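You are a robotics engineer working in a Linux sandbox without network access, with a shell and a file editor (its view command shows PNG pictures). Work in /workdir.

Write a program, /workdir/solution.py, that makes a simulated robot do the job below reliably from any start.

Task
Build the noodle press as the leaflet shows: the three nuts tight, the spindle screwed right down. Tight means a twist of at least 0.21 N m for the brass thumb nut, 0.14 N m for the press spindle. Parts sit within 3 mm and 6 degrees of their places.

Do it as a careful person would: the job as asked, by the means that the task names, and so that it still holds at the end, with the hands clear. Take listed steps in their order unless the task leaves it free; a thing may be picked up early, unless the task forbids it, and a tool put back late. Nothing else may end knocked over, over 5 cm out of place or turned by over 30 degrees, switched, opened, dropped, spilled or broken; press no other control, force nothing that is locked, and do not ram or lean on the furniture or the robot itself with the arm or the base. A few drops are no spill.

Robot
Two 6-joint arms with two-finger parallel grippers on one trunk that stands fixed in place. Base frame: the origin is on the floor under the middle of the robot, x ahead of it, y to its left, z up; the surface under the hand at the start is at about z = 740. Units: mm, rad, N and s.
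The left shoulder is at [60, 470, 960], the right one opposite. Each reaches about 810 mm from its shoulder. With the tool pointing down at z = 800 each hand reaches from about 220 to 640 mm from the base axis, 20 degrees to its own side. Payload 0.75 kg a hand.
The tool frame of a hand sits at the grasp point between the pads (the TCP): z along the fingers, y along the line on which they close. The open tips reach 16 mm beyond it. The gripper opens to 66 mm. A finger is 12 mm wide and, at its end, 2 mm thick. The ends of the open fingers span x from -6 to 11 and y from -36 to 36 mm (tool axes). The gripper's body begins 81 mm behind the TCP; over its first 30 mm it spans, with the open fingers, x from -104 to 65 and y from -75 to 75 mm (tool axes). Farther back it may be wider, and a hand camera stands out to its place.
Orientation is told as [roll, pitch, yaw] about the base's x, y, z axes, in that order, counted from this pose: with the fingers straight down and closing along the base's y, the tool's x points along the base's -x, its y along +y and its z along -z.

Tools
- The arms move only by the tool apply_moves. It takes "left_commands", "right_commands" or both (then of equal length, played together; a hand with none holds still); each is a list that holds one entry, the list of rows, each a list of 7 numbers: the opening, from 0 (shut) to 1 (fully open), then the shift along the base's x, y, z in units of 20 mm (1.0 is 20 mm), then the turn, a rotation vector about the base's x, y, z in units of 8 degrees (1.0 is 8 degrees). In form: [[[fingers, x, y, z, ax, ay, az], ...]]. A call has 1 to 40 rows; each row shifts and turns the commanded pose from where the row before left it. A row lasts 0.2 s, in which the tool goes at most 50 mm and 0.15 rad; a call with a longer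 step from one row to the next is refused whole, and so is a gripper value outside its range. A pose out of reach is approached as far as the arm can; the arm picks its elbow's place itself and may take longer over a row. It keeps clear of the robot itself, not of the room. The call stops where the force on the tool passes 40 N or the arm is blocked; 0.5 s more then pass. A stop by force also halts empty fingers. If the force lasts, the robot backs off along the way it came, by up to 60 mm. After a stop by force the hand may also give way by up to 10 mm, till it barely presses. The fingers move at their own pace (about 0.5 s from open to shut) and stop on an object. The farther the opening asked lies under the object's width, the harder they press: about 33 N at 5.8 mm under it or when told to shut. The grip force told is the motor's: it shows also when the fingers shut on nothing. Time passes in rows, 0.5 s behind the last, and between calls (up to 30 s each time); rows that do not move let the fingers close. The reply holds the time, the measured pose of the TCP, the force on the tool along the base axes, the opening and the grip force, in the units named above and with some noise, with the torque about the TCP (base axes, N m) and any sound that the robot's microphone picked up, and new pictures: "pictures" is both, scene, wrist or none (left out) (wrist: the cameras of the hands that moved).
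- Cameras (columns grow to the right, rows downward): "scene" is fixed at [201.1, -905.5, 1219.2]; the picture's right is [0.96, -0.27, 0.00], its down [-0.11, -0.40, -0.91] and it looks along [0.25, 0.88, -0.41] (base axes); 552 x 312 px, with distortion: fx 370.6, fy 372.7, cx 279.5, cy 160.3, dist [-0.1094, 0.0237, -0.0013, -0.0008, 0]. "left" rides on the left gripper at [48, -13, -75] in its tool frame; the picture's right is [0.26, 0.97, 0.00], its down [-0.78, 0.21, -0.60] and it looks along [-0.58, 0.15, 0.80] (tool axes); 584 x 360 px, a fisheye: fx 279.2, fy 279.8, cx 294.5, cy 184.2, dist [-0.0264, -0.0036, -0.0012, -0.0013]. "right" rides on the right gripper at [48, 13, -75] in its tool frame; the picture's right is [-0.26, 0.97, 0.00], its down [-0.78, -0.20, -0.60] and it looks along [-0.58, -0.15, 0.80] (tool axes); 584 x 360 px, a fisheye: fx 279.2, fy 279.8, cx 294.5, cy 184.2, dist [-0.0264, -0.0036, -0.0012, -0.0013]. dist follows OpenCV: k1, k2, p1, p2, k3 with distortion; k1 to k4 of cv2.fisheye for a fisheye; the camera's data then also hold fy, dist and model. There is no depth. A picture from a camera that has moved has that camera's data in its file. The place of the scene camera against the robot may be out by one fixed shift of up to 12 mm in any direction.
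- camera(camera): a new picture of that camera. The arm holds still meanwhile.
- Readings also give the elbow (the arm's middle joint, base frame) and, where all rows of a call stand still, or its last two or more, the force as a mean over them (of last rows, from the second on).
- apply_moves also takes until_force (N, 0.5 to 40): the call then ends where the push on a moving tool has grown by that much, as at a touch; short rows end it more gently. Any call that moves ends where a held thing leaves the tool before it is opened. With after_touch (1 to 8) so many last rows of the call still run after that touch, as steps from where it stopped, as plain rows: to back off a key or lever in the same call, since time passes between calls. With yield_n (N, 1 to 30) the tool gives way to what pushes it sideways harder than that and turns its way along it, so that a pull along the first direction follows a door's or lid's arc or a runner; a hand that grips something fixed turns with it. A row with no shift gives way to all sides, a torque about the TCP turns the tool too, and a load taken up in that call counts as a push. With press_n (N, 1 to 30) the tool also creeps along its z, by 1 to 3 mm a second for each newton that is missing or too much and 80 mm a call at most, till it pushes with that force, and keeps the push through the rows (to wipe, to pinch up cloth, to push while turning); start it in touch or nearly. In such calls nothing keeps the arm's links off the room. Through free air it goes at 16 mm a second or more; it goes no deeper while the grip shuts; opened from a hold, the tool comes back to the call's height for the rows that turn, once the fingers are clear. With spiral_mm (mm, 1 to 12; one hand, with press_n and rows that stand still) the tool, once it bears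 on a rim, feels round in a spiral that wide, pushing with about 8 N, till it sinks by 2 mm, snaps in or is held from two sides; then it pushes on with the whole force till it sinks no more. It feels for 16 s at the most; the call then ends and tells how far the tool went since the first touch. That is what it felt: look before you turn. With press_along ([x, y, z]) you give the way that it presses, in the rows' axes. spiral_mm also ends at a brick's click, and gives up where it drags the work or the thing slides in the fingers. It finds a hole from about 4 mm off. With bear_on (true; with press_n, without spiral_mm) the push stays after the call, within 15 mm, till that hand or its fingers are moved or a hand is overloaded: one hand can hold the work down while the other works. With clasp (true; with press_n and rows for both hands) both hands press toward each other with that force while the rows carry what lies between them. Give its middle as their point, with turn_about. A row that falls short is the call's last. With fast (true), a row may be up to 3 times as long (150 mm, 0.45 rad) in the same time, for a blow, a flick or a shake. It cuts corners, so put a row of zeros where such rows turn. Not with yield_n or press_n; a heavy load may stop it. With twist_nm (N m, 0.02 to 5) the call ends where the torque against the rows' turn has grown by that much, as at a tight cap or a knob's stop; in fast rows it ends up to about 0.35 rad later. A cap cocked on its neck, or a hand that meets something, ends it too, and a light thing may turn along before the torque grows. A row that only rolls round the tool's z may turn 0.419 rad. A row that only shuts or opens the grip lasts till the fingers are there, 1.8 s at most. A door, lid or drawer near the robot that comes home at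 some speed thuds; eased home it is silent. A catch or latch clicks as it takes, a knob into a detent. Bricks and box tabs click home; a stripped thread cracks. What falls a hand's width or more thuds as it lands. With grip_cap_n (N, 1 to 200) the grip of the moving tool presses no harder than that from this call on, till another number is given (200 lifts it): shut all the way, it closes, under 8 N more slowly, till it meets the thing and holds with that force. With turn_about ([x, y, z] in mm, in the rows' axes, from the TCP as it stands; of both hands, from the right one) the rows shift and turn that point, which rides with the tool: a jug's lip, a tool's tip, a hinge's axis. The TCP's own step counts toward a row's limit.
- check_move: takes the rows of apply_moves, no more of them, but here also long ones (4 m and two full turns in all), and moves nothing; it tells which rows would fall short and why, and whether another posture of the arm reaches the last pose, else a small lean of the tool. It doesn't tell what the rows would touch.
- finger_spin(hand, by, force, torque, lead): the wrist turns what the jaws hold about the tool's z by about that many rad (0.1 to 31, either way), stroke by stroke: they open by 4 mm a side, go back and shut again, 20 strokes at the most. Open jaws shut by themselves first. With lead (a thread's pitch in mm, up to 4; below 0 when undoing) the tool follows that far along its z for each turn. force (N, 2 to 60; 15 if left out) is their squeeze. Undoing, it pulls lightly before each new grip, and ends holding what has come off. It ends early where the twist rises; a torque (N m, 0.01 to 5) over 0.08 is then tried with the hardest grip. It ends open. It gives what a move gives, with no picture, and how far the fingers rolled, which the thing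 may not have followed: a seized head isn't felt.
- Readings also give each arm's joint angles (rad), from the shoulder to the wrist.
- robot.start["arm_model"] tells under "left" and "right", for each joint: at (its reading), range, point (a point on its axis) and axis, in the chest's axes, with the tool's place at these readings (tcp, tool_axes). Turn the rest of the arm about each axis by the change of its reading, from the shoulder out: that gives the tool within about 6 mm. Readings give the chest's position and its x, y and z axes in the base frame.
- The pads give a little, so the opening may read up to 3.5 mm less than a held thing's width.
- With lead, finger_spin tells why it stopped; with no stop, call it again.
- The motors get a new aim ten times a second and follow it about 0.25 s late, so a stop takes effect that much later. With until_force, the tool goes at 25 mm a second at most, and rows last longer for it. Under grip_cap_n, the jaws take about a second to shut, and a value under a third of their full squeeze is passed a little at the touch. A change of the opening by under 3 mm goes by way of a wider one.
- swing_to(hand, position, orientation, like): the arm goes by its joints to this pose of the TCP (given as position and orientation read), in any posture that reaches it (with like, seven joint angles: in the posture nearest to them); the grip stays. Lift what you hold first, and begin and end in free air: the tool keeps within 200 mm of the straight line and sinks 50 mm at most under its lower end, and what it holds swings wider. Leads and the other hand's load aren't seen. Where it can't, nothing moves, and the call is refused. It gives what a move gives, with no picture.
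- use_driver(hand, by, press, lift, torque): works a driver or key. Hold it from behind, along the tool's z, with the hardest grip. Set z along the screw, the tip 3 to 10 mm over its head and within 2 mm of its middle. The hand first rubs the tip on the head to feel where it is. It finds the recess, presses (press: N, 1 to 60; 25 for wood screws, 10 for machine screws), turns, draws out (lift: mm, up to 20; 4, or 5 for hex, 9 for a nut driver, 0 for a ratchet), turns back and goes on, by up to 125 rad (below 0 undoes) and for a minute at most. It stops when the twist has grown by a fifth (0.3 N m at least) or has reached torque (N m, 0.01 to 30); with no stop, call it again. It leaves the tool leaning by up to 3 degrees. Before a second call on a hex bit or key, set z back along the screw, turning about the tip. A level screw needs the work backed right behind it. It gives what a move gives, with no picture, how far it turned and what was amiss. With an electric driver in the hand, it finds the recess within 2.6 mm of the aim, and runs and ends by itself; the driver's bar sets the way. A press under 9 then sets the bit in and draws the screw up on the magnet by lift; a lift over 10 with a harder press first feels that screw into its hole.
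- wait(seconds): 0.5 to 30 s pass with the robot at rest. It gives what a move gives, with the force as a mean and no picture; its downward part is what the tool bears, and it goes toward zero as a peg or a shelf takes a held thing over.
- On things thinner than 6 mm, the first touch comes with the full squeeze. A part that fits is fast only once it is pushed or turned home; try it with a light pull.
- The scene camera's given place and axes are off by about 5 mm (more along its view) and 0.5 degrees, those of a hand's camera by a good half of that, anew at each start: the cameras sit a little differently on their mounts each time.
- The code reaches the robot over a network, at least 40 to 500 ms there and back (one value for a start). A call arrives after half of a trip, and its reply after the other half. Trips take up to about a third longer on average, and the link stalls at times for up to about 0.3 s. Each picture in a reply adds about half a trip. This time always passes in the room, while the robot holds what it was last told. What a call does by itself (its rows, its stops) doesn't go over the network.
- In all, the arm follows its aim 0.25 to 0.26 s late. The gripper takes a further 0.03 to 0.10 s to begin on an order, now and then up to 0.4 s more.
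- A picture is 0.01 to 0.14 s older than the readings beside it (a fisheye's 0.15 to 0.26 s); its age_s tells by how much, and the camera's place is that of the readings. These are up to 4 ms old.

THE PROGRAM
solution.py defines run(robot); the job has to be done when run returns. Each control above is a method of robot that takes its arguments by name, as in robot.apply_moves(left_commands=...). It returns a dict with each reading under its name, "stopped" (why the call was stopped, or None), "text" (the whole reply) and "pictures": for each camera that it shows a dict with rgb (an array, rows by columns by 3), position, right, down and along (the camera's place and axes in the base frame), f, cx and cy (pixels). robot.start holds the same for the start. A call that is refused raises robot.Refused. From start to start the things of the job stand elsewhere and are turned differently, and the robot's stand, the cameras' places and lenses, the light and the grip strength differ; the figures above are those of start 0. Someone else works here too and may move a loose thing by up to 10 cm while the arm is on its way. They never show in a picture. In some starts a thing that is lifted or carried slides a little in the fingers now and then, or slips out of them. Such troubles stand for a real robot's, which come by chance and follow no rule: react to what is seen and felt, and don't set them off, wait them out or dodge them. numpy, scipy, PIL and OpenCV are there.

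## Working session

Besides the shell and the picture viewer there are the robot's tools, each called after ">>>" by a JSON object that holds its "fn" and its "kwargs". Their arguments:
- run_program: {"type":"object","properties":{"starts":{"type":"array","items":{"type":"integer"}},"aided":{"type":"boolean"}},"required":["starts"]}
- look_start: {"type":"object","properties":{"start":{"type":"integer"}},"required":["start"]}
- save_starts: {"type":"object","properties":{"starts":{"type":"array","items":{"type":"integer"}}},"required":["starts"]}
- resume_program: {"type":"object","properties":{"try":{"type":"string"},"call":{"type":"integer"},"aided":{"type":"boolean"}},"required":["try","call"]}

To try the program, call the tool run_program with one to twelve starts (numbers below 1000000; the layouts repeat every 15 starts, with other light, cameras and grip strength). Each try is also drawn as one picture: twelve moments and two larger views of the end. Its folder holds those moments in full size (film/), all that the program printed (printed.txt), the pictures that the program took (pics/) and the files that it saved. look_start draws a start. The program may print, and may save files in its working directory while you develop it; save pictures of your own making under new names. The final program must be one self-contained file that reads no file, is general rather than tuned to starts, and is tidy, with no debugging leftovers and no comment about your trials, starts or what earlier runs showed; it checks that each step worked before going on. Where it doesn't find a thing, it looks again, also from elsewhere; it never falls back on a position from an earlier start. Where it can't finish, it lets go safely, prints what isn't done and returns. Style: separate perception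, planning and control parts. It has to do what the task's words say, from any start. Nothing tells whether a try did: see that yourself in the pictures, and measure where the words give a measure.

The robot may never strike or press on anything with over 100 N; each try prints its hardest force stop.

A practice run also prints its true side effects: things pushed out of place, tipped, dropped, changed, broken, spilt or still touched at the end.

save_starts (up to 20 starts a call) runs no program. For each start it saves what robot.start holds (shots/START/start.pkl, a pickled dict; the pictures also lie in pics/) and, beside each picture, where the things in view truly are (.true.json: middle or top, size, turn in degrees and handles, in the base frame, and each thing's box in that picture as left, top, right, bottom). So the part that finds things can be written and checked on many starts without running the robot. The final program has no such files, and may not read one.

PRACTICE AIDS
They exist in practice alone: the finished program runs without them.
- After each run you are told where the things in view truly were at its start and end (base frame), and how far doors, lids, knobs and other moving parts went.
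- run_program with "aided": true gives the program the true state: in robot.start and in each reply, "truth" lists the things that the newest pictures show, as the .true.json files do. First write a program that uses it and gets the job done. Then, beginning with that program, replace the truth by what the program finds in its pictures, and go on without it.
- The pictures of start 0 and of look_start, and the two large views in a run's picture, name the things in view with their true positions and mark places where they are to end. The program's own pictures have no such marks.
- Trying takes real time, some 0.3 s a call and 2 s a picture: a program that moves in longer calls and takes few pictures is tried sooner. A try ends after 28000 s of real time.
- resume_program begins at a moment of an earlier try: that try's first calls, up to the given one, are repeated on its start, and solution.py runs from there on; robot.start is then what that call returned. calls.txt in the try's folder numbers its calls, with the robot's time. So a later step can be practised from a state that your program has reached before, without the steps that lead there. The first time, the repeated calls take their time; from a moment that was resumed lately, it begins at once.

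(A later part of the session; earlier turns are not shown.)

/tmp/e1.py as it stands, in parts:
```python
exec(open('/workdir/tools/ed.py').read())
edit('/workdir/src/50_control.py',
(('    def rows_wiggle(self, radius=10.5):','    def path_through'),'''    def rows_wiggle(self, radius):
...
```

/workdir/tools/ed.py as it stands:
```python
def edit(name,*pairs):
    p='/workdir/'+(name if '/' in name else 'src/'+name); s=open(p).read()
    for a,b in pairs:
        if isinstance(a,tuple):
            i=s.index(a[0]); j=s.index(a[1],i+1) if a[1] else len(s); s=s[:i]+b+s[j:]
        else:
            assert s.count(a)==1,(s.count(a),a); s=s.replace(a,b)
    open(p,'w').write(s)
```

```bash
cd /workdir && cat src/31_sweep.py src/32_ground.py src/34_parts.py src/36_scene.py
```

```text
def sweep(views, thing, shifts, blockers=(), spacing=6.0):
    """How well the views' edges agree with the thing at each shift from its pose, from 0 to 1."""
    total, count = np.zeros(len(shifts)), 20
    for view in views:
        points, tangents = view.edges(thing, blockers, spacing)
        if len(points) > 3:
            pixels, slopes = view.slopes(points)
            nx, ny = edge_normals(slopes, tangents).T
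            field = sampled(view.grain, pixels + (shifts @ slopes.reshape(-1, 3).T).reshape(len(shifts), -1, 2))
            total += field.reshape(len(shifts), -1) @ np.stack([nx * nx - ny * ny, 2 * nx * ny], 1).ravel()
            count += len(points)
    return total / count


def move_to_best(views, thing, poses, shifts, blockers=(), spacing=6.0, doubt=0.0):
    """Moves the thing to whichever of the poses, each tried at all shifts, fits best; doubt is taken off the scores."""
    scores = []
    for T in poses:
        thing.move_to(T)
        scores.append(sweep(views, thing, shifts, blockers, spacing))
    which, shift = np.unravel_index(np.argmax(np.array(scores) - doubt), (len(poses), len(shifts)))
    thing.move_to(shifted(poses[which], shifts[shift]))


# ======================================================================================
# Perception: the foot and the boards, which also calibrate the arms
# ======================================================================================

WORK_LOW, WORK_HIGH = np.array([170.0, -700.0]), np.array([760.0, 580.0])
DISC = Kind("foot's disc", FOOT.solids[:1], "iron", grain=30)
WOOD_HUE = (0.37, 0.03)


class Plan:
    """A grid over the table, on which the views can be laid over each other."""

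    def __init__(self, cell, low=WORK_LOW, high=WORK_HIGH):
        axes = [np.arange(a, b, cell) for a, b in zip(low, high)]
        self.cell, self.xy = cell, grid(*axes).reshape(len(axes[0]), len(axes[1]), 2)

    def at(self, z):
        return np.dstack([self.xy, np.full(self.xy.shape[:2], z)])

    def mosaic(self, views, images, z):
        """The mean of one image for each view at height z; near views count more."""
        points, total, weights = self.at(z), 0.0, 0.0
        for view, image in zip(views, images):
            pixels = view.project(points)
            weight = view.shows(pixels) * np.minimum(1, 350 / length(points - view.eye)) ** 3
            total, weights = total + sampled(image, pixels) * weight, weights + weight
        return (total / (weights + 0.3)).astype(np.float32)

    def peak(self, values):
        return self.xy.reshape(-1, 2)[np.argmax(values)]


def hues(colours, view):
    """How warm, how greenish and how light each of a view's colours is."""
    red, green, blue = np.moveaxis(colours / view.white + 0.03, -1, 0)
    return np.stack([np.log(red / blue), np.log(green / np.sqrt(red * blue)), np.maximum(red, np.maximum(green, blue))], -1)


def on_boards(boards, points, margin=0.0):
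    """Which of the points lie over a board that is widened by the margin."""
    local = [carried(inverse(board.T), points)[..., :2] for board in boards]
    return np.any([(abs(p) < BOARD_HALF + margin).all(-1) for p in local], 0)


def balance(views, boards=()):
    """Notes in each view the hue that bare table has there; without boards, one rough hue for all the views."""
    points, found = Plan(10, (250, -640), (640, 520)).at(TABLE_Z + 5).reshape(-1, 3), []
    for view in views:
        pixels = view.project(points)
        values = hues(sampled(view.smooth, pixels), view)
        if boards:
            values[on_boards(boards, points), :2] -= WOOD_HUE
        found.append(values[view.shows(pixels) & (values[:, 2] > 0.65), :2])
    overall = np.percentile(np.vstack(found + [[(0.3, 0.06)]]), 50 if boards else 30, axis=0)
    for view, values in zip(views, found):
        view.table_hue = np.median(values, 0) if boards and len(values) > 40 else overall


def likeness(colours, view, material):
    """How much each of a view's colours looks like a material, from 0 to 1."""
    warm, greenish, light = np.moveaxis(hues(colours, view) - [*view.table_hue, 0], -1, 0)
    tests = {
        "iron": lambda: ramp(light, 0.78, 0.48),
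        "dark": lambda: ramp(light, 0.62, 0.38),
        "wood": lambda: ramp(warm, 0.08, 0.35) * ramp(light, 0.4, 0.55),
        "red": lambda: ramp(greenish, -0.09, -0.24),
        "blue": lambda: ramp(warm, -0.35, -0.6),
        "brass": lambda: ramp(greenish, 0.09, 0.22),
        "paper": lambda: ramp(warm, -0.04, -0.14) * ramp(light, 0.38, 0.62),
        "mirror": lambda: np.ones_like(light),
    }
    return tests[material]().astype(np.float32)


def outline_gaps(maps):
    """A measure for `adjust` that seeks the step into a region, which carries from far off."""

    def gaps(view, thing, pixels, normals, sigma):
        outwards = np.sign(((pixels - view.project(thing.middle)) * normals).sum(1))
        width = int(4 + sigma / 2)
        offsets = span(2.5 * sigma + width, 1.0)
        values = np.cumsum(profiles(maps[view, thing.kind], pixels, normals * outwards[:, None], offsets), 1)
        shown = np.cumsum(~view.shows(pixels[:, None] + (normals * outwards[:, None])[:, None] * offsets[:, None]), 1)
        step = (2 * values[:, width:-width] - values[:, :-2 * width] - values[:, 2 * width:]) / width
        step *= shown[:, 2 * width:] == shown[:, :-2 * width]
        best = (step * np.exp(-0.5 * (offsets[width:-width] / (1.5 * sigma)) ** 2)).argmax(1)
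        return (offsets[width:-width][best] + 0.5) * outwards, ramp(step[np.arange(len(best)), best], 0.15, 0.5) * 0.3

    return gaps


def find_ground(views):
    """Finds the foot and the two boards, and calibrates the arms on them."""
    calibrations = list({view.calibration: None for view in views})
    for calibration in calibrations:
        balance([view for view in views if view.calibration is calibration])
    maps = {(view, kind): likeness(view.smooth, view, kind.colour) for view in views for kind in (DISC, BOARD)}
    plan = Plan(5)
    dark, wood = (plan.mosaic(views, [maps[view, kind] for view in views], BOARD_Z) for kind in (DISC, BOARD))
    radius = length(grid(span(140, 5), span(140, 5))).reshape(57, 57)
    template = (radius < 80) / (radius < 80).sum() - (radius > 110) * (radius < 140) / ((radius > 110) * (radius < 140)).sum()
    centre = plan.peak(cv2.filter2D(dark, -1, template) * (plan.xy[..., 0] > 280) * (abs(plan.xy[..., 1]) < 400))
    loose = np.array([1e-4, 1e-4, 0.15, 40, 40, 0.05])
    disc = Thing(DISC, pose(p=(*centre, TABLE_Z)), loose)
    cover = cv2.boxFilter(wood, -1, tuple((BOARD_HALF[::-1] * 2 / plan.cell).astype(int).tolist()), borderType=cv2.BORDER_CONSTANT)
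    boards = [Thing(BOARD, pose(p=(*plan.peak(cover * (side * (plan.xy[..., 1] - centre[1]) > 150)), TABLE_Z)), loose) for side in (1, -1)]
    adjust(views, [disc, *boards], (20, 20, 16, 12, 10, 8, 6, 5, 4, 3, 2), calibrations=calibrations, gaps=outline_gaps(maps))
    poses = [disc.T @ pose(rot_z(a)) for a in np.radians(np.arange(0, 120, 2.0))]
    foot = Thing(FOOT, disc.T)
    move_to_best(views, foot, poses, grid(span(1.5, 1.5), span(1.5, 1.5), [0]), spacing=14)
    foot.expect(loose)
    adjust(views, [foot, *boards], (3, 2, 1.5, 1.2, 1, 1), calibrations=calibrations)
    balance(views, boards)
    return foot, boards


def find_table_edge(views):
    """The x at which the table begins."""
    plan = Plan(3, (110, -500), (340, 450))
    light = np.median(plan.mosaic(views, [ramp(hues(view.smooth, view)[..., 2], 0.4, 0.7) for view in views], TABLE_Z), 1)
    return plan.xy[np.max(np.flatnonzero(light < 0.5 * light[-10:].mean()), initial=0), 0, 0]


def find_leaflet(views, boards):
    """Finds the leaflet, which leans back behind the gap between the boards."""
    maps = {(view, LEAFLET): likeness(view.smooth, view, LEAFLET.colour) for view in views}
    between = np.mean([board.middle for board in boards], 0)
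    plan = Plan(5, (between[0] + 120, between[1] - 300), (between[0] + 420, between[1] + 300))
    paper = plan.mosaic(views, [maps[view, LEAFLET] for view in views], BOARD_Z)
    step = np.outer(np.sign(span(30, 5)), np.ones(81))
    base = plan.peak(cv2.filter2D(paper, -1, step, borderType=cv2.BORDER_REPLICATE) * (abs(plan.xy[..., 1] - between[1]) < 100))
    fits = {}
    for start in [base, *(between[:2] + [ahead, 0] for ahead in (200, 240, 280))]:
        leaflet = Thing(LEAFLET, pose(p=(*start, TABLE_Z)), [1e-4, 1e-4, 0.15, 30, 30, 0.05])
        adjust(views, [leaflet], (16, 12, 10, 8, 6, 4, 3, 2), cameras=False, gaps=outline_gaps(maps))
        fits[leaflet] = adjust(views, [leaflet], (3, 2, 1.5), cameras=False)[leaflet][0]
        if fits[leaflet] > 0.5:
            break
    return max(fits, key=fits.get)


# ======================================================================================
# Perception: finding the loose parts
# ======================================================================================

FREE = np.array([0.15, 0.15, 0.15, 5.0, 5.0, 4.0])
ASKEW = np.array([0.04, 0.04, 0.04, 2.0, 2.0, 1.0])
CLEARLY_SEEN = 0.36


class Relief:
    """The views' edges laid over each other at each height, in which a shape is sought at all places at once."""

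    RISE, MARGIN = 10 / 3, 45

    def __init__(self, views, plan, boards):
        self.views, self.plan, self.layers = views, plan, {}
        self.board_rims = on_boards(boards, plan.at(0), 5) & ~on_boards(boards, plan.at(0), -4)

    def layer(self, level):
        if level not in self.layers:
            points, total, weights = self.plan.at(TABLE_Z + level * self.RISE), 0.0, 0.0
            for view in self.views:
                pixels = view.project(points)
                along_x, along_y = np.gradient(pixels @ [1, 1j])
                weight = view.shows(pixels) * np.minimum(1, 300 / length(points - view.eye)) ** 4
                total = total + sampled(view.grain, pixels) @ [1, -1j] * np.exp(2j * np.angle(along_x + 1j * along_y)) * weight
                weights = weights + weight
            field = np.pad(total / (weights + 0.1) * np.where(self.board_rims & (level < 5), 0.3, 1), self.MARGIN)
            self.layers[level] = field.real.astype(np.float32), field.imag.astype(np.float32)
        return self.layers[level]

    def match(self, kind, T):
        """For each place, how well the edges agree with the outline from above of a kind posed about the origin."""
        above = carried(inverse(T), Z * 1e5)
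        points, tangents = kind.edges(above, (2.5 + kind.reach / 9) / length(above))
        seen = ~kind.hides(points, above)
        points, turns = carried(T, points[seen]), -(unit(tangents[seen] @ T[:2, :3].T) @ [1, 1j]) ** 2
        cells = np.round((points - Z * TABLE_Z) / [self.plan.cell, self.plan.cell, self.RISE]).astype(int) + [self.MARGIN, self.MARGIN, 0]
        rows, columns = self.plan.xy.shape[:2]
        total = np.zeros((rows, columns), np.float32)
        for (i, j, level), turn in zip(cells, turns):
            for field, weight in zip(self.layer(level), (turn.real, turn.imag)):
                cv2.scaleAdd(field[i:i + rows, j:j + columns], weight, total, total)
        return total / (len(points) + 2)


def resting(kind, R):
    """The pose of a turned kind with its middle over the origin and its lowest point at height 0."""
    return pose(R, np.r_[-(R @ kind.middle)[:2], -(kind.hull @ R[2]).min() - 0.1])


def attitudes(kind, tilt):
    """The ways in which a kind can face at a tilt given in degrees."""
    step, sine = 9.0 / kind.reach, abs(math.sin(math.radians(tilt)))
    period = np.pi if kind.either_way and tilt == 90 else TURN
    yaws = np.linspace(0, period, int(period * min(1, 1.5 * sine) / step) + 1, endpoint=False)
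    spins = np.arange(0, TURN / kind.spokes, step) if kind.spokes and sine < 0.9 else [0.0]
    return [resting(kind, rot_z(yaw) @ rot_y(math.radians(tilt)) @ rot_z(spin)) for yaw in yaws for spin in spins]


def likely_poses(relief, kind, tilts, boards, known):
    """The poses at which a kind matches best, apart from each other and from the known things."""
    plan = relief.plan
    poses = [shifted(T, Z * ground) for tilt in tilts for T in attitudes(kind, tilt) for ground in (TABLE_Z, BOARD_Z)[:1 + (tilt in kind.rests)]]
    raised = on_boards(boards, plan.at(0), 8)
    for foot in (thing for thing in known if thing.kind is FOOT):
        raised |= length(plan.xy - foot.T[:2, 3]) < FOOT_RADIUS
    barred = {False: on_boards(boards, plan.at(0), -kind.reach - 5), True: ~raised}
    best, which = np.zeros(plan.xy.shape[:2]), np.zeros(plan.xy.shape[:2], int)
    for index, T in enumerate(poses):
        score = relief.match(kind, T) * ~barred[carried(T, kind.hull)[:, 2].min() > TABLE_Z + 5]
        which[score > best] = index
        best = np.maximum(best, score)
    for thing in known:
        for piece in thing.kind.pieces if thing.kind in (*PARTS, LEAFLET) and thing.kind is not DISH else ():
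            cells = (carried(thing.T, piece)[:, :2] - plan.xy[0, 0]) / plan.cell
            cv2.fillConvexPoly(best, cv2.convexHull(cells[:, ::-1].round().astype(np.int32)), 0)
    for _ in range(2 * kind.count + 3):
        spot = plan.peak(best)
        if best.max() > 0.1:
            yield shifted(poses[which.flat[best.argmax()]], (*spot, 0))
        best[length(plan.xy - spot) < 14] = 0


def closest_views(views, point, count):
    showing = [view for view in views if view.shows(view.project(point))]
    return sorted(showing, key=lambda view: length(point - view.eye))[:count]


def colour_share(views, thing, blockers):
    """How much of what should show of the thing has its colour."""
    points, values = thing.skin[::3], [np.zeros(5)]
    for view in views:
        pixels = view.project(points[view.unhidden(points, {thing, *blockers})])
        values.append(likeness(sampled(view.smooth, pixels), view, thing.kind.colour))
    return float(np.concatenate(values).mean())


def seat(thing, boards):
    """Puts a thing that stands level exactly on its ground; else leaves it as it was seen."""
    kind, axis = thing.kind, thing.T[:3, 2]
    if kind.either_way and axis[2] < 0:
        thing.T = thing.T @ pose(rot_y(np.pi), 2 * kind.middle)
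    bottom = thing.T[2, 3]
    ground = min((TABLE_Z, BOARD_Z), key=lambda z: abs(z - bottom))
    backed = on_boards(boards, thing.middle, 4 if ground == BOARD_Z else -4) == (ground == BOARD_Z)
    if backed and abs(bottom - ground) < 4 and tilt_of(thing.T) < 0.02 + 2.0 / kind.reach:
        middle, R = thing.middle, swing(thing.T[:3, 2], Z) @ thing.T[:3, :3]
        thing.T = pose(R, (*middle[:2], ground))
        thing.expect(FLAT)
    else:
        thing.expect(ASKEW)


def evidence(views, thing, blockers):
    """How surely the views show the thing where it is thought to be, from 0 to 1."""
    edges = sweep(views, thing, np.zeros((1, 3)), blockers)[0]
    return edges * ramp(colour_share(views, thing, blockers), 0.0, 0.3)


def sighting(views, kind, T, boards, known):
    """A thing fitted from a rough pose, and the evidence for it."""
    thing = Thing(kind, T, FREE)
    near = closest_views(views, thing.middle, 7)
    adjust(near, [thing], (3, 2.5, 2, 1.5, 1.2, 1), known, cameras=False)
    seat(thing, boards)
    adjust(near, [thing], (1.5, 1), known, cameras=False)
    sunk = ground_under(boards, thing.skin) - thing.skin[:, 2]
    return evidence(near, thing, known) * ramp(sunk.max(), 12, 4), thing


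def ground_under(boards, points):
    return np.where(on_boards(boards, points, -3), BOARD_Z, TABLE_Z)


def overlap(a, b):
    """Whether two things would lie in each other."""
    if length(a.middle - b.middle) > a.kind.reach + b.kind.reach or b.kind.colour == "wood":
        return False
    return any((cKDTree(p.skin).query(q.skin, distance_upper_bound=3.0)[0] < 3.0).mean() > 0.15 for p, q in ((a, b), (b, a)))


def find_parts(views, wanted, plan, boards, known, hints=()):
    """Finds as many as it can of the wanted kinds, first as they usually rest, then at any tilt.

    Hints are sightings on the press, which count for more and may touch what is known.
    """
    relief, found, wanted = Relief(views, plan, boards), [], list(wanted)
    candidates, hinted = [(score + 0.08, thing) for score, thing in hints], [thing for _, thing in hints]
    for askew, least in ((False, 0.6), (True, CLEARLY_SEEN)):
        for kind in dict.fromkeys(wanted):
            odd = (9, 18) if kind.spokes else range(15, 90 if kind.either_way else 180, 15)
            for tilts in [odd] if askew else [[tilt] for tilt in kind.rests]:
                poses = likely_poses(relief, kind, tilts, boards, known + found)
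                candidates += [sighting(views, kind, T, boards, known + found) for T in poses]
        for score, thing in sorted(candidates, key=lambda candidate: -candidate[0]):
            others = found if thing in hinted else known + found
            if score > least and thing.kind in wanted and not any(overlap(thing, other) for other in others):
                wanted.remove(thing.kind)
                found.append(thing)
    return found


# ======================================================================================
# Perception: keeping track of everything
# ======================================================================================

FAINTLY_SEEN = 0.22
UNDER_CAMERA = np.array([0.007, 0.007, 0.015, 4.0, 4.0, 2.0])
STANDING = np.array([1e-4, 1e-4, 0.05, 3.0, 3.0, 1.2])
IN_FINGERS = np.array([0.05, 0.15, 0.05, 4.0, 0.7, 4.0])
IN_ITS_SEAT = np.array([0.01, 0.01, 0.02, 1.5, 1.5, 0.5])
NEAR_ITS_SEAT = np.array([0.03, 0.03, 0.02, 1.5, 1.5, 2.0])
ON_ITS_THREAD = np.array([0.005, 0.005, 0.05, 0.4, 0.4, 2.0])
CLOSE_FIT = (2.5, 2, 1.5, 1.2, 1, 1)


def upright(T, z):
    return pose(swing(T[:3, 2], Z) @ T[:3, :3], (*T[:2, 3], z))


def yawed(T, angles):
    return [nudged(T, np.r_[0, 0, angle, 0, 0, 0]) for angle in angles]


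class Scene:
    """All that is known of the table: the foot with what is mounted on it, the loose parts and the fixtures."""

    def __init__(self, views):
        for calibration in {view.calibration for view in views}:
            calibrate_mount([view for view in views if view.calibration is calibration])
        for view in views:
            view.place()
        self.foot, self.boards = find_ground(views)
        if evidence(views, self.foot, ()) < CLEARLY_SEEN:
            raise Setback("the press foot was not found")
        self.fixtures = [find_leaflet(views, self.boards), Thing(PEGS, self.boards[0].T), Thing(STAND, self.boards[1].T)]
        middle = np.mean([board.middle[1] for board in self.boards])
        self.low, self.high = np.array([find_table_edge(views), middle - 620]), np.array([780, middle + 620])
        self.loose = []
        self.loose += find_parts(views, self.missing, self.plan(), self.boards, self.things)

    @property
    def things(self):
        return self.foot.group + self.loose + self.fixtures

    @property
    def missing(self):
        known = [thing.kind for thing in self.things]
        return [kind for kind in PARTS for _ in range(kind.count - known.count(kind))]

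    def mounted(self, kind):
        return [part for part in self.foot.riders if part.kind is kind]

    def cloud(self, without=()):
        """Points on all that a hand has to keep clear of."""
        return np.vstack([thing.skin for thing in self.things if thing not in without] + [ROBOT_STAND.skin]).astype(np.float32)

    def plan(self, centre=None, reach=np.inf):
        centre = self.low if centre is None else centre[:2]
        return Plan(2.5, np.clip(centre - reach, self.low, self.high - 50), np.clip(centre + reach, self.low + 50, self.high))

    def review(self, views, places, centre=None, reach=np.inf):
        """Checks what the views show against what is known, and seeks what has gone, also at places on the foot."""
        balance(views, self.boards)
        inside = [thing for thing in (self.foot, *self.loose) if centre is None or length(thing.middle[:2] - centre[:2]) < reach]
        for thing in inside:
            near = closest_views(views, thing.middle, 6)
            if thing is self.foot and len(near) > 1:
                if self.track_foot(near) < CLEARLY_SEEN:
                    self.find_foot(views)
                self.foot.move_to(upright(self.foot.T, TABLE_Z))
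                self.foot.expect(FLAT)
                adjust(near, [self.foot], CLOSE_FIT, self.things)
            elif len(near) > 1 and self.track_part(near, thing) < CLEARLY_SEEN:
                self.loose.remove(thing)
        hints = [self.sighting_over(views, kind, self.foot.T @ T, heights) for kind, T, heights in places if kind in self.missing]
        self.loose += find_parts(views, self.missing, self.plan(centre, reach), self.boards, self.things, hints)

    def sighting_over(self, views, kind, seat, heights):
        """The evidence for a part in a seat, or stuck at about one of the heights above it, and that part."""
        part, near = Thing(kind, seat), closest_views(views, seat[:3, 3], 6)
        tips = np.outer(np.arange(0, np.pi, 0.06), Z) if kind is SPINDLE else np.vstack([np.zeros(3), circle(6) * 0.07, circle(8) * 0.15])
        twists = np.array([np.r_[tip, 0, 0, height] for tip in tips for height in heights])
        shifts = grid(span(1.5, 1.5), span(1.5, 1.5), span(7.5, 1.5))
        move_to_best(near, part, [nudged(seat, twist) for twist in twists], shifts, self.things, doubt=0.2 * length(twists[:, None, :2]))
        part.expect(ASKEW)
        adjust(near, [part], CLOSE_FIT, self.things, cameras=False)
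        return evidence(near, part, self.things), part

    def find_foot(self, views):
        """Seeks the foot after someone has moved it."""
        plan, old = self.plan(self.foot.middle, 160), upright(self.foot.T, TABLE_Z)
        spot = plan.peak(Relief(views, plan, self.boards).match(DISC, pose(p=Z * TABLE_Z)))
        poses = yawed(pose(old[:3, :3], (*spot, TABLE_Z)), span(TURN / 6, 0.025))
        move_to_best(views, self.foot, poses, grid(span(3, 1.5), span(3, 1.5), [0]), spacing=12)
        if self.track_foot(views) < FAINTLY_SEEN:
            self.foot.move_to(old)
            raise Setback("the press foot was not found")

    def track(self, views, thing, spread, reach, yaws=(0.0,)):
        """Refits a thing that should be near where it was; it stays there unless the views bear out the fit."""
        balance(views, self.boards)
        before, shifts = thing.T, grid(span(reach, 1.0), span(reach, 1.0), [0])
        move_to_best(views, thing, yawed(before, yaws), shifts, self.things, doubt=0.003 * length(shifts) + 0.5 * np.abs(yaws)[:, None])
        thing.expect(spread)
        adjust(views, [thing], CLOSE_FIT, self.things, cameras=False)
        score = evidence(views, thing, self.things)
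        if score < FAINTLY_SEEN:
            thing.move_to(before)
        return score

    def track_foot(self, views, reach=9.0):
        self.foot.move_to(upright(self.foot.T, TABLE_Z))
        return self.track(views, self.foot, UNDER_CAMERA, reach, span(0.06, 0.015))

    def track_part(self, views, part):
        level = tilt_of(part.T) < 0.01
        yaws = span(0.06, 0.02) if part.kind.spokes or not level else (0.0,)
        return self.track(views, part, STANDING if level else ASKEW, 11.0, yaws)

    def track_held(self, view, part, in_hand, scope=1):
        """Refits a held part, which may have slid, spun or swung in the fingers; returns the evidence for it."""
        balance([view], self.boards)
        tool, slides = view.tool, grid(span(7 * scope, 0.8), span(1, 1), span(7 * scope, 0.8))
        pads, angles, part.T = tool @ pose(p=(PAD_MIDDLE, 0, 8)), span(0.24 * scope, 0.03), tool @ in_hand
        doubt = (0.25 * abs(angles)[:, None] + 0.006 * length(slides * [1, 3, 1])) / scope
        for hinge, turn in [(part.T, rot_z)] * (part.kind in (BRIDGE, SPINDLE)) + [(pads, rot_y)]:
            poses = [hinge @ pose(turn(angle)) @ inverse(hinge) @ part.T for angle in angles]
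            move_to_best([view], part, poses, slides @ tool[:3, :3].T, self.things, doubt=doubt)
        part.expect(IN_FINGERS, pads)
        adjust([view], [part], (4, 3) + CLOSE_FIT, self.things, cameras=False)
        score = evidence([view], part, self.things)
        return score if score > CLEARLY_SEEN or scope > 1 else self.track_held(view, part, in_hand, 2)

    def track_seated(self, view, part, seat, highest):
        """Fits a part that was let go over its seat, and may have stuck on its way down."""
        shifts = grid(span(2, 1.0), span(2, 1.0), np.arange(0, highest, 1.0))
        move_to_best([view], part, [seat], shifts, self.things, doubt=0.02 * length(shifts[:, :2]) + 0.001 * shifts[:, 2])
        part.expect(NEAR_ITS_SEAT)
        adjust([view], [part], CLOSE_FIT, self.things, cameras=False)
        return evidence([view], part, self.things)

    def track_screw(self, view, part, lowest):
        """Fits a nut or the spindle somewhere on its thread, above its lowest pose."""
        poses = yawed(lowest, np.arange(0, np.pi, 0.02) if part.kind.spokes else [0.0])
        shifts = grid(span(1, 1.0), span(1, 1.0), np.arange(-1, 18, 0.5))
        move_to_best([view], part, poses, shifts, self.things, doubt=0.02 * length(shifts[:, :2]))
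        part.expect(ON_ITS_THREAD)
        adjust([view], [part], CLOSE_FIT, self.things, cameras=False)
        return evidence([view], part, self.things)

    def follow_foot(self, view, rod, pin, turn):
        """Refits the foot after one of its rods was drawn to the pin, which turned it by about that much."""
        held = pose(rot_z(turn) @ (self.foot.T @ rod)[:3, :3], (*pin[:2], TABLE_Z))
        poses = [T @ inverse(rod) for T in yawed(held, span(0.6, 0.015))]
        move_to_best([view], self.foot, poses, grid(span(6, 1.5), span(6, 1.5), [0]), self.things, 10)
        return self.track_foot([view])
```

```bash
cd /workdir && cat dev/instr.py dev/log.py dev/state.py tools/dev.py tools/build.py tools/tr.py
```

```text
# ---- development instrumentation
import base64 as _b64, zlib as _zlib
np.set_printoptions(suppress=True, linewidth=220, precision=1)
_R = [None]; _F = open("trace.txt", "w"); _cpu = [_time.process_time()]
_NAMES = {'iron press foot':FOOT,'catch dish':DISH,'long steel sleeve':LONG_SLEEVE,'short black sleeve':SHORT_SLEEVE,'red cup holder':HOLDER,'brass noodle cup':CUP,'piston':PISTON,'blue bridge':BRIDGE,'brass thumb nut':NUT,'press spindle':SPINDLE}
def _say(*a):
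    r = _R[0]; print("%4d %6.1f" % (r.n, r.t), *a, file=_F, flush=True)
def _v(x, d=1): return "(" + ",".join("%.*f" % (d, t) for t in x) + ")"
def _tw(t): return _v(t[3:]) + _v(np.degrees(t[:3]))
def _true(thing):
    best = None
    for t in _R[0].truth or []:
        if _NAMES.get(t["name"]) is thing.kind:
            c = np.array(t["centre"], float)
            if thing.kind in (HOLDER, BRIDGE): c = c - rot_z(np.radians(t["yaw"])) @ [0, 17.6, 0]
            d = thing.middle - c
            if best is None or length(d) < length(best[0]): best = d, t
    return "" if best is None else " err%s t%s" % (_v(best[0]), best[1]["tilt"])
def _wrap(cls, name, before=None, after=None):
    f = getattr(cls, name)
    def g(*a, **k):
        if before: before(*a, **k)
        r = f(*a, **k)
        if after: after(r, *a, **k)
        return r
    setattr(cls, name, g)
_lean = lambda T: round(np.degrees(np.arccos(min(1, -T[2, 2]))))
def _th(t): return "%s %s t%.1f" % (t.kind.name, _v(t.middle), np.degrees(tilt_of(t.T))) + _true(t)
_wrap(Scene, "track", after=lambda r, s, views, thing, *a, **k: _say("    track %.2f" % r, _th(thing)))
_wrap(Scene, "track_held", after=lambda r, s, view, part, in_hand, *a: _say("    held %.2f" % r, _th(part), "slid", _tw(twist_between(in_hand, inverse(view.tool) @ part.T))))
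_wrap(Scene, "track_seated", after=lambda r, s, view, part, seat, *a: _say("    seated %.2f" % r, _th(part), "gap", _tw(twist_between(seat, part.T))))
_wrap(Scene, "track_screw", after=lambda r, s, view, part, lowest: _say("    screw %.2f" % r, _th(part), "gap", _tw(twist_between(lowest, part.T))))
_wrap(Scene, "sighting_over", after=lambda r, s, views, kind, seat, *a: _say("    hint %.2f" % r[0], _th(r[1]), "gap", _tw(twist_between(seat, r[1].T))))
_wrap(Job, "tighten", before=lambda s, arm, *a: _TW.clear(), after=lambda r, s, arm, *a: _say("   tighten %.2f" % r, " ".join(_TW), "miss", _tw(arm.miss)))
_TW = []
_wrap(Arm, "read", after=lambda r, s, reply: _TW.append("%.2f:%.2f:%.1f" % (SIDE[s.hand] * s.q[5], s.twist, s.width)))
_wrap(Job, "pull", after=lambda r, s, arm, tool, shift: _say("   pulled", _v(r), "of", _v(shift)))
_wrap(Job, "sight_seat", after=lambda r, s, arm, *a: _say("   seat gap", _tw(r), "miss", _tw(arm.miss), "w%.1f" % arm.width))
_wrap(Job, "carry_out", before=lambda s, c: _say("CARRY", c.hand, _th(c.part), "lean %d>%d" % (_lean(c.take.T @ c.grip.tool), _lean(c.put.T @ c.grip.tool)), "w%.0f" % c.grip.width, "to", _v(c.put.T[:3, 3], 0), "DOWN" * (c.step is SET_DOWN), "drop", c.put.drop))
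_wrap(Job, "draw_foot", before=lambda s, d: _say("DRAG", d.hand, d.rod, _v(d.shift), _v(d.track[-1])))
_wrap(Job, "screw", before=lambda s, p: _say("SCREW", _th(p)))
_wrap(Job, "recover", before=lambda s: _say("RECOVER", s.focus), after=lambda r, s: [_say("   known", _th(t)) for t in s.scene.foot.group + s.scene.loose])
_wrap(Job, "enter", before=lambda s, *a: _say("  enter"), after=lambda r, s, *a: _say("  entered"))
_wrap(Arm, "close_on", after=lambda r, s, w: _say("   close", r, "w%.1f" % s.width, "miss", _tw(s.miss)))
_wrap(Arm, "rows_wiggle", before=lambda s, *a: _say("   wiggle, miss", _tw(s.miss)))
_wrap(Job, "withdraw", before=lambda s, arm, *a: _say("   let go, miss", _tw(arm.miss), "w%.1f" % arm.width))
_wrap(Setback, "__init__", before=lambda s, *a: _say("!! SETBACK", *a))
_play = play
def play(rows, **options):
    r = _play(rows, **options)
    if options: _say("   stroke", [("%.2f" % a.roll, "%.2f" % a.twist, "w%.1f" % a.width, _tw(a.miss)) for a in rows], options)
    if r: _say("   stopped:", r, ["%.2f" % a.twist for a in rows], options)
    return r
def _snapshot(job):
    D = dumpstate(job.scene, {h: a.calibration for h, a in job.arms.items()})
    for h in D["C"]:
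        p = D["C"][h]["picture"]; D["C"][h]["picture"] = {**p, "rgb": cv2.imencode(".jpg", np.asarray(p["rgb"]))[1]}
    D["arms"] = {h: {k: v for k, v in vars(a).items() if k not in ("robot", "calibration", "load")} for h, a in job.arms.items()}
    D["job"] = {k: v for k, v in vars(job).items() if k not in ("arms", "scene", "planner", "tight", "recover")}
    D["tight"] = [job.scene.foot.riders.index(p) for p in job.tight if p in job.scene.foot.riders]
    _pickle.dump(D, open("state_%04d.pk" % _R[0].n, "wb"))
    _say("state, cpu %.0f" % (_time.process_time() - _cpu[0]))
_wrap(Job, "next_step", before=_snapshot)
def run(robot):
    r = _R[0] = _Logged(robot)
    try:
        if _RESUME:
            D = _pickle.loads(_zlib.decompress(_b64.b64decode(_RESUME)))
            scene, C = loadstate(D)
            r.start = {**robot.start, "pictures": {h: C[h].picture for h in HANDS}}
            if "left_position" not in r.start: r.start.update(D["last"])
            job = Job(r); job.scene = scene; r.n = D["n"]
            for h, a in job.arms.items(): vars(a).update(D["arms"][h]); a.calibration = C[h]; a.sent = a.goal, a.command
            vars(job).update(D["job"]); job.planner = Planner(scene, C); job.tight = [scene.foot.riders[i] for i in D["tight"]]
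            recover = job.recover
            def first(): job.recover = recover
            job.recover = first
        else:
            job = Job(r)
        _HOOK(job)
        job.run()
    except Exception:
        _tb.print_exc(); _say(_tb.format_exc()); print(_tb.format_exc()[-900:])
    import resource; _say("END cpu %.0f" % _time.process_time(), "rss", resource.getrusage(0).ru_maxrss // 1024)
def _HOOK(job): pass


import pickle as _pickle, time as _time, traceback as _tb
class _Logged:
    """Development wrapper: records all calls, pictures as PNG."""
    def __init__(s, robot):
        s.r = robot; s.start = robot.start; s.Refused = robot.Refused; s.f = open("log.pk", "wb"); s.n = 0; s.t = 0; s.truth = None
        s.put("start", {}, robot.start)
    def put(s, name, k, r):
        r = dict(r)
        if r.get("pictures"):
            r["pictures"] = {h: {**p, "rgb": cv2.imencode(".png", np.asarray(p["rgb"]))[1]} for h, p in r["pictures"].items()}
            s.truth = r.get("truth")
        s.t = r.get("time_s", s.t)
        _pickle.dump((name, k, r), s.f); s.f.flush()
    def __getattr__(s, name):
        def call(**k):
            r = getattr(s.r, name)(**k); s.n += 1; s.put(name, k, r); return r
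        return call


_ALL={k.name:k for k in [FOOT,BOARD,PEGS,STAND,LEAFLET,*PARTS]}
def dumpstate(S,C):
    d=lambda L:[(t.kind.name,t.T) for t in L]
    return dict(C={h:dict(vars(C[h])) for h in C},foot=d(S.foot.group),boards=d(S.boards),fixtures=d(S.fixtures),loose=d(S.loose),low=S.low,high=S.high)
def loadstate(D):
    u=lambda L:[Thing(_ALL[n],T) for n,T in L]
    S=Scene.__new__(Scene); S.foot,*r=u(D['foot']); S.foot.riders=r; S.boards=u(D['boards']); S.fixtures=u(D['fixtures']); S.loose=u(D['loose']); S.low,S.high=D['low'],D['high']
    C={h:Calibration.__new__(Calibration) for h in HANDS}
    for h in C:
        vars(C[h]).update(D['C'][h]); p=C[h].picture
        if np.ndim(p['rgb'])<3: C[h].picture={**p,'rgb':cv2.imdecode(p['rgb'],1)}
    return S,C
import glob,pickle,sys,time,os
_src=''.join(open(f).read() for f in sorted(glob.glob('/workdir/src/*.py')))
open('/tmp/all.py','w').write(_src)
exec(compile(_src,'/tmp/all.py','exec'))
exec(open('/workdir/tools/mont.py').read().split('if __name__')[0])
np.set_printoptions(suppress=True,linewidth=200,precision=2)
KINDS={'iron press foot':FOOT,'catch dish':DISH,'long steel sleeve':LONG_SLEEVE,'short black sleeve':SHORT_SLEEVE,'red cup holder':HOLDER,'brass noodle cup':CUP,'piston':PISTON,'blue bridge':BRIDGE,'brass thumb nut':NUT,'press spindle':SPINDLE}
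def readlog(run):
    if os.path.exists(run+'/log.pkl'):
        return [('start',{},e[1]) if len(e)==2 else e for e in pickle.load(open(run+'/log.pkl','rb'))]
    f=open(run+'/log.pk','rb'); L=[]
    while True:
        try: L.append(pickle.load(f))
        except Exception: return L
def picture(p):
    return p if np.ndim(p['rgb'])==3 else {**p,'rgb':cv2.imdecode(p['rgb'],1)}
def loadviews(run,limit=999,first=False):
    L=readlog(run); C={h:Calibration(h,L[0][2]) for h in HANDS}; V=[]; last={}
    for i,(n,k,r) in enumerate(L):
        if 'left_position' in r or 'right_position' in r: last={**last,**r}
        if i==0 and not first: continue
        for h,p in (r.get('pictures') or {}).items():
            if h in HANDS and len(V)<limit:
                v=View(picture(p),C[h],joint_reading(last,h),last[h+'_gripper_width']); v.truth=r.get('truth'); v.call=i; V.append(v)
    return V,C
def truths(V):
    T=[]
    for v in V:
        for t in v.truth or []:
            if not any(u['name']==t['name'] and length(np.subtract(u['centre'],t['centre']))<6 for u in T): T.append(t)
    return T
def truemid(t):
    c=np.array(t['centre'],float)
    if KINDS.get(t['name']) in (HOLDER,BRIDGE): c=c-rot_z(np.radians(t['yaw']))@[0,17.6,0]
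    return c
def truething(t):
    k=KINDS[t['name']]; p=truemid(t); p[2]=t['foot_top_z'][0]
    return Thing(k,pose(rot_z(np.radians(t['yaw'])),p))
def overlay(v,things,sc=1,blockers=None,mask=True,spacing=5):
    im=cv2.resize(v.rgb[...,::-1],None,fx=sc,fy=sc,interpolation=cv2.INTER_CUBIC).copy()
    if mask:
        cs,_=cv2.findContours(cv2.resize(v.clear,None,fx=sc,fy=sc),cv2.RETR_LIST,cv2.CHAIN_APPROX_NONE); cv2.drawContours(im,cs,-1,(255,0,255),1)
    bl=[p for t in things for p in t.group if p.kind is not BOARD] if blockers is None else blockers
    for o in things:
        for q in (v.project(v.edges(o,bl,spacing)[0])+.5)*sc-.5: cv2.circle(im,(int(q[0]*8),int(q[1]*8)),6,(0,255,0),-1,cv2.LINE_AA,3)
    return im
SURV=sorted(glob.glob('/workdir/runs/01[34]_start*'))
def ground(run):
    V,C=loadviews(run,16)
    for h in HANDS: calibrate_mount([v for v in V if v.calibration.hand==h])
    for v in V: v.place()
    foot,boards=find_ground(V); return V,C,foot,boards
def cached(run):
    f='/tmp/g_%s.pk'%os.path.basename(run)
    if not os.path.exists(f):
        V,C,foot,boards=ground(run); l=find_leaflet(V,boards)
        pickle.dump(({h:vars(C[h]) for h in C},[v.twist for v in V],[t.T for t in [foot,l,*boards]]),open(f,'wb'))
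    c,tw,Ts=pickle.load(open(f,'rb')); V,C=loadviews(run,16)
    for h in C: vars(C[h]).update(c[h])
    for v,t in zip(V,tw): v.twist=t; v.place()
    foot,l,*boards=[Thing(k,T) for k,T in zip([FOOT,LEAFLET,BOARD,BOARD],Ts)]
    balance(V,boards); return V,C,foot,boards,l
exec(open('/workdir/dev/state.py').read())

class Run:
    """A dev run: views by call number, with the run's own calibration."""
    def __init__(s,name):
        s.dir='/workdir/runs/'+name; s.L=readlog(s.dir); s.first=int(open(s.dir+'/trace.txt').readline().split()[0])
        s.states=sorted(int(f[-7:-3]) for f in glob.glob(s.dir+'/state_*.pk'))
    def state(s,n):
        return loadstate(pickle.load(open(s.dir+'/state_%04d.pk'%max([m for m in s.states if m<=n] or s.states[:1]),'rb')))
    def reading(s,n):
        last={}
        for _,_,r in s.L[max(0,n-s.first-4):n-s.first+1]: last.update(r)
        return last
    def cams(s,lo=0,hi=99999): return [i+s.first for i,e in enumerate(s.L) if e[0]=='camera' and lo<=i+s.first<=hi]
    def view(s,n,C=None):
        C=C or s.state(n)[1]; r=s.L[n-s.first][2]; (h,p),=r['pictures'].items(); last=s.reading(n)
        v=View(picture(p),C[h],joint_reading(last,h),last[h+'_gripper_width']); v.truth=r.get('truth'); v.call=n; return v
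def crop(v,point,half=70,sc=4,things=(),spacing=3):
    im=overlay(v,list(things),sc,mask=False,spacing=spacing); c=(v.project(np.array(point,float))*sc).astype(int); h=half*sc
    im=cv2.copyMakeBorder(im,h,h,h,h,cv2.BORDER_CONSTANT); c=np.clip(c,0,[584*sc,360*sc])
    im=im[c[1]:c[1]+2*h,c[0]:c[0]+2*h].copy(); cv2.putText(im,str(getattr(v,'call','')),(4,16),0,.55,(0,255,255),1); return im
def sheet(ims,cols,name):
    ims=list(ims); ims+= [0*ims[0]]*(-len(ims)%cols)
    cv2.imwrite('/workdir/view/%s.png'%name,np.vstack([np.hstack(ims[i:i+cols]) for i in range(0,len(ims),cols)]))
def near_truth(v,kind,p):
    c=[t for t in v.truth if KINDS.get(t['name']) is kind]
    return min(c,key=lambda t:length(truemid(t)-p)) if c else None
"""build.py [final | dev [RUN CALL] [+extra.py]]"""
import sys,glob,pickle,zlib,base64,re
src=''.join(open(f).read() for f in sorted(glob.glob('/workdir/src/*.py')))
a=[x for x in sys.argv[1:] if x[0]!='+']; extra=[x[1:] for x in sys.argv[1:] if x[0]=='+']
if a[0]=='dev':
    res=''
    if len(a)>1:
        D=pickle.load(open('/workdir/runs/%s/state_%04d.pk'%(a[1],int(a[2])),'rb')); D['n']=int(a[2])
        f=open('/workdir/runs/%s/log.pk'%a[1],'rb'); L=[]
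        while True:
            try: L.append(pickle.load(f)[2])
            except Exception: break
        first=int(open('/workdir/runs/%s/trace.txt'%a[1]).readline().split()[0])
        last={}
        for r in L[:D['n']-first+1]: last.update({k:v for k,v in r.items() if k.startswith(('left_','right_'))})
        D['last']=last
        res=base64.b64encode(zlib.compress(pickle.dumps(D))).decode()
    src+=''.join(open('/workdir/dev/%s.py'%n).read() for n in ('log','state','instr'))+'_RESUME = %r\n'%res+''.join(open(e).read() for e in extra)
compile(src,'solution.py','exec')
open('/workdir/solution.py','w').write(src); print(len(src.splitlines()),'lines')
"""tr.py RUN [N | a-b]: compact trace: steps and the N lines before each setback, or the calls a..b"""
import sys,re
L=[l.rstrip() for l in open('/workdir/runs/%s/trace.txt'%sys.argv[1])]
def sh(l):
    for a,b in (('long steel sleeve','long'),('short black sleeve','short'),('red cup holder','holder'),('brass thumb nut','nut'),('press foot','foot'),('catch dish','dish'),('brass cup','cup'),('blue bridge','bridge'),('press spindle','spindle'),('; the commanded pose is now the measured one',''),('-0.0','0'),('.0,',','),('.0)',')')): l=l.replace(a,b)
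    return re.sub(r' +',' ',re.sub(r'^ *(\d+) +(\d+)\.\d',r'\1 \2s',l))[:170]
a=sys.argv[2] if len(sys.argv)>2 else '4'
if '-' in a:
    lo,hi=map(int,a.split('-'))
    for l in L:
        if re.match(r' *\d+ ',l) and lo<=int(l.split()[0])<=hi and ('known' not in l or len(sys.argv)>3): print(sh(l))
else:
    n=int(a); keep=set()
    L=[l for l in L if 'known' not in l and 'state' not in l]
    for i,l in enumerate(L):
        if re.search('DRAG|SCREW|END|Traceback|Error',l): keep.add(i)
        if 'SETBACK' in l:
            keep|=set(range(i-n*('not found:' not in l),i+1))
            c=[j for j in range(i) if re.search('CARRY|SCREW|DRAG',L[j])]
            if c: keep.add(c[-1])
    for i in sorted(keep): print(sh(L[i]))
```

```bash
cd /workdir && sed -i "s#/workdir/src/50_control.py#50_control.py#" /tmp/e1.py && python /tmp/e1.py && grep -n "rows_up\|outwards\|def rows_wiggle" src/*.py; ls runs | tail -30; cat /tmp/exp*.py 2>/dev/null | head -80
```

```text
src/32_ground.py:81:        outwards = np.sign(((pixels - view.project(thing.middle)) * normals).sum(1))
src/32_ground.py:84:        values = np.cumsum(profiles(maps[view, thing.kind], pixels, normals * outwards[:, None], offsets), 1)
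src/32_ground.py:85:        shown = np.cumsum(~view.shows(pixels[:, None] + (normals * outwards[:, None])[:, None] * offsets[:, None]), 1)
src/32_ground.py:89:        return (offsets[width:-width][best] + 0.5) * outwards, ramp(step[np.arange(len(best)), best], 0.15, 0.5) * 0.3
src/50_control.py:64:    def outwards(self):
src/50_control.py:97:    def rows_wiggle(self, radius):
src/50_control.py:100:        centre = self.command[:3, 3] - self.outwards[0] * 0.25 * max(0.0, self.miss[5])
src/50_control.py:129:    def rows_up(self, rise, pace=12.0):
013_start35
013_start36
013_start37
013_start38
013_start39
013_start40
013_start41
014_start42
014_start43
014_start44
015_start47
015_start51
015_start54
015_start55
016_start51
017_start51
018_start51
019_start60
019_start61
019_start62
019_start63
019_start64
019_start65
019_start67
019_start68
019_start69
019_start70
019_start73
019_start74
020_start77
```

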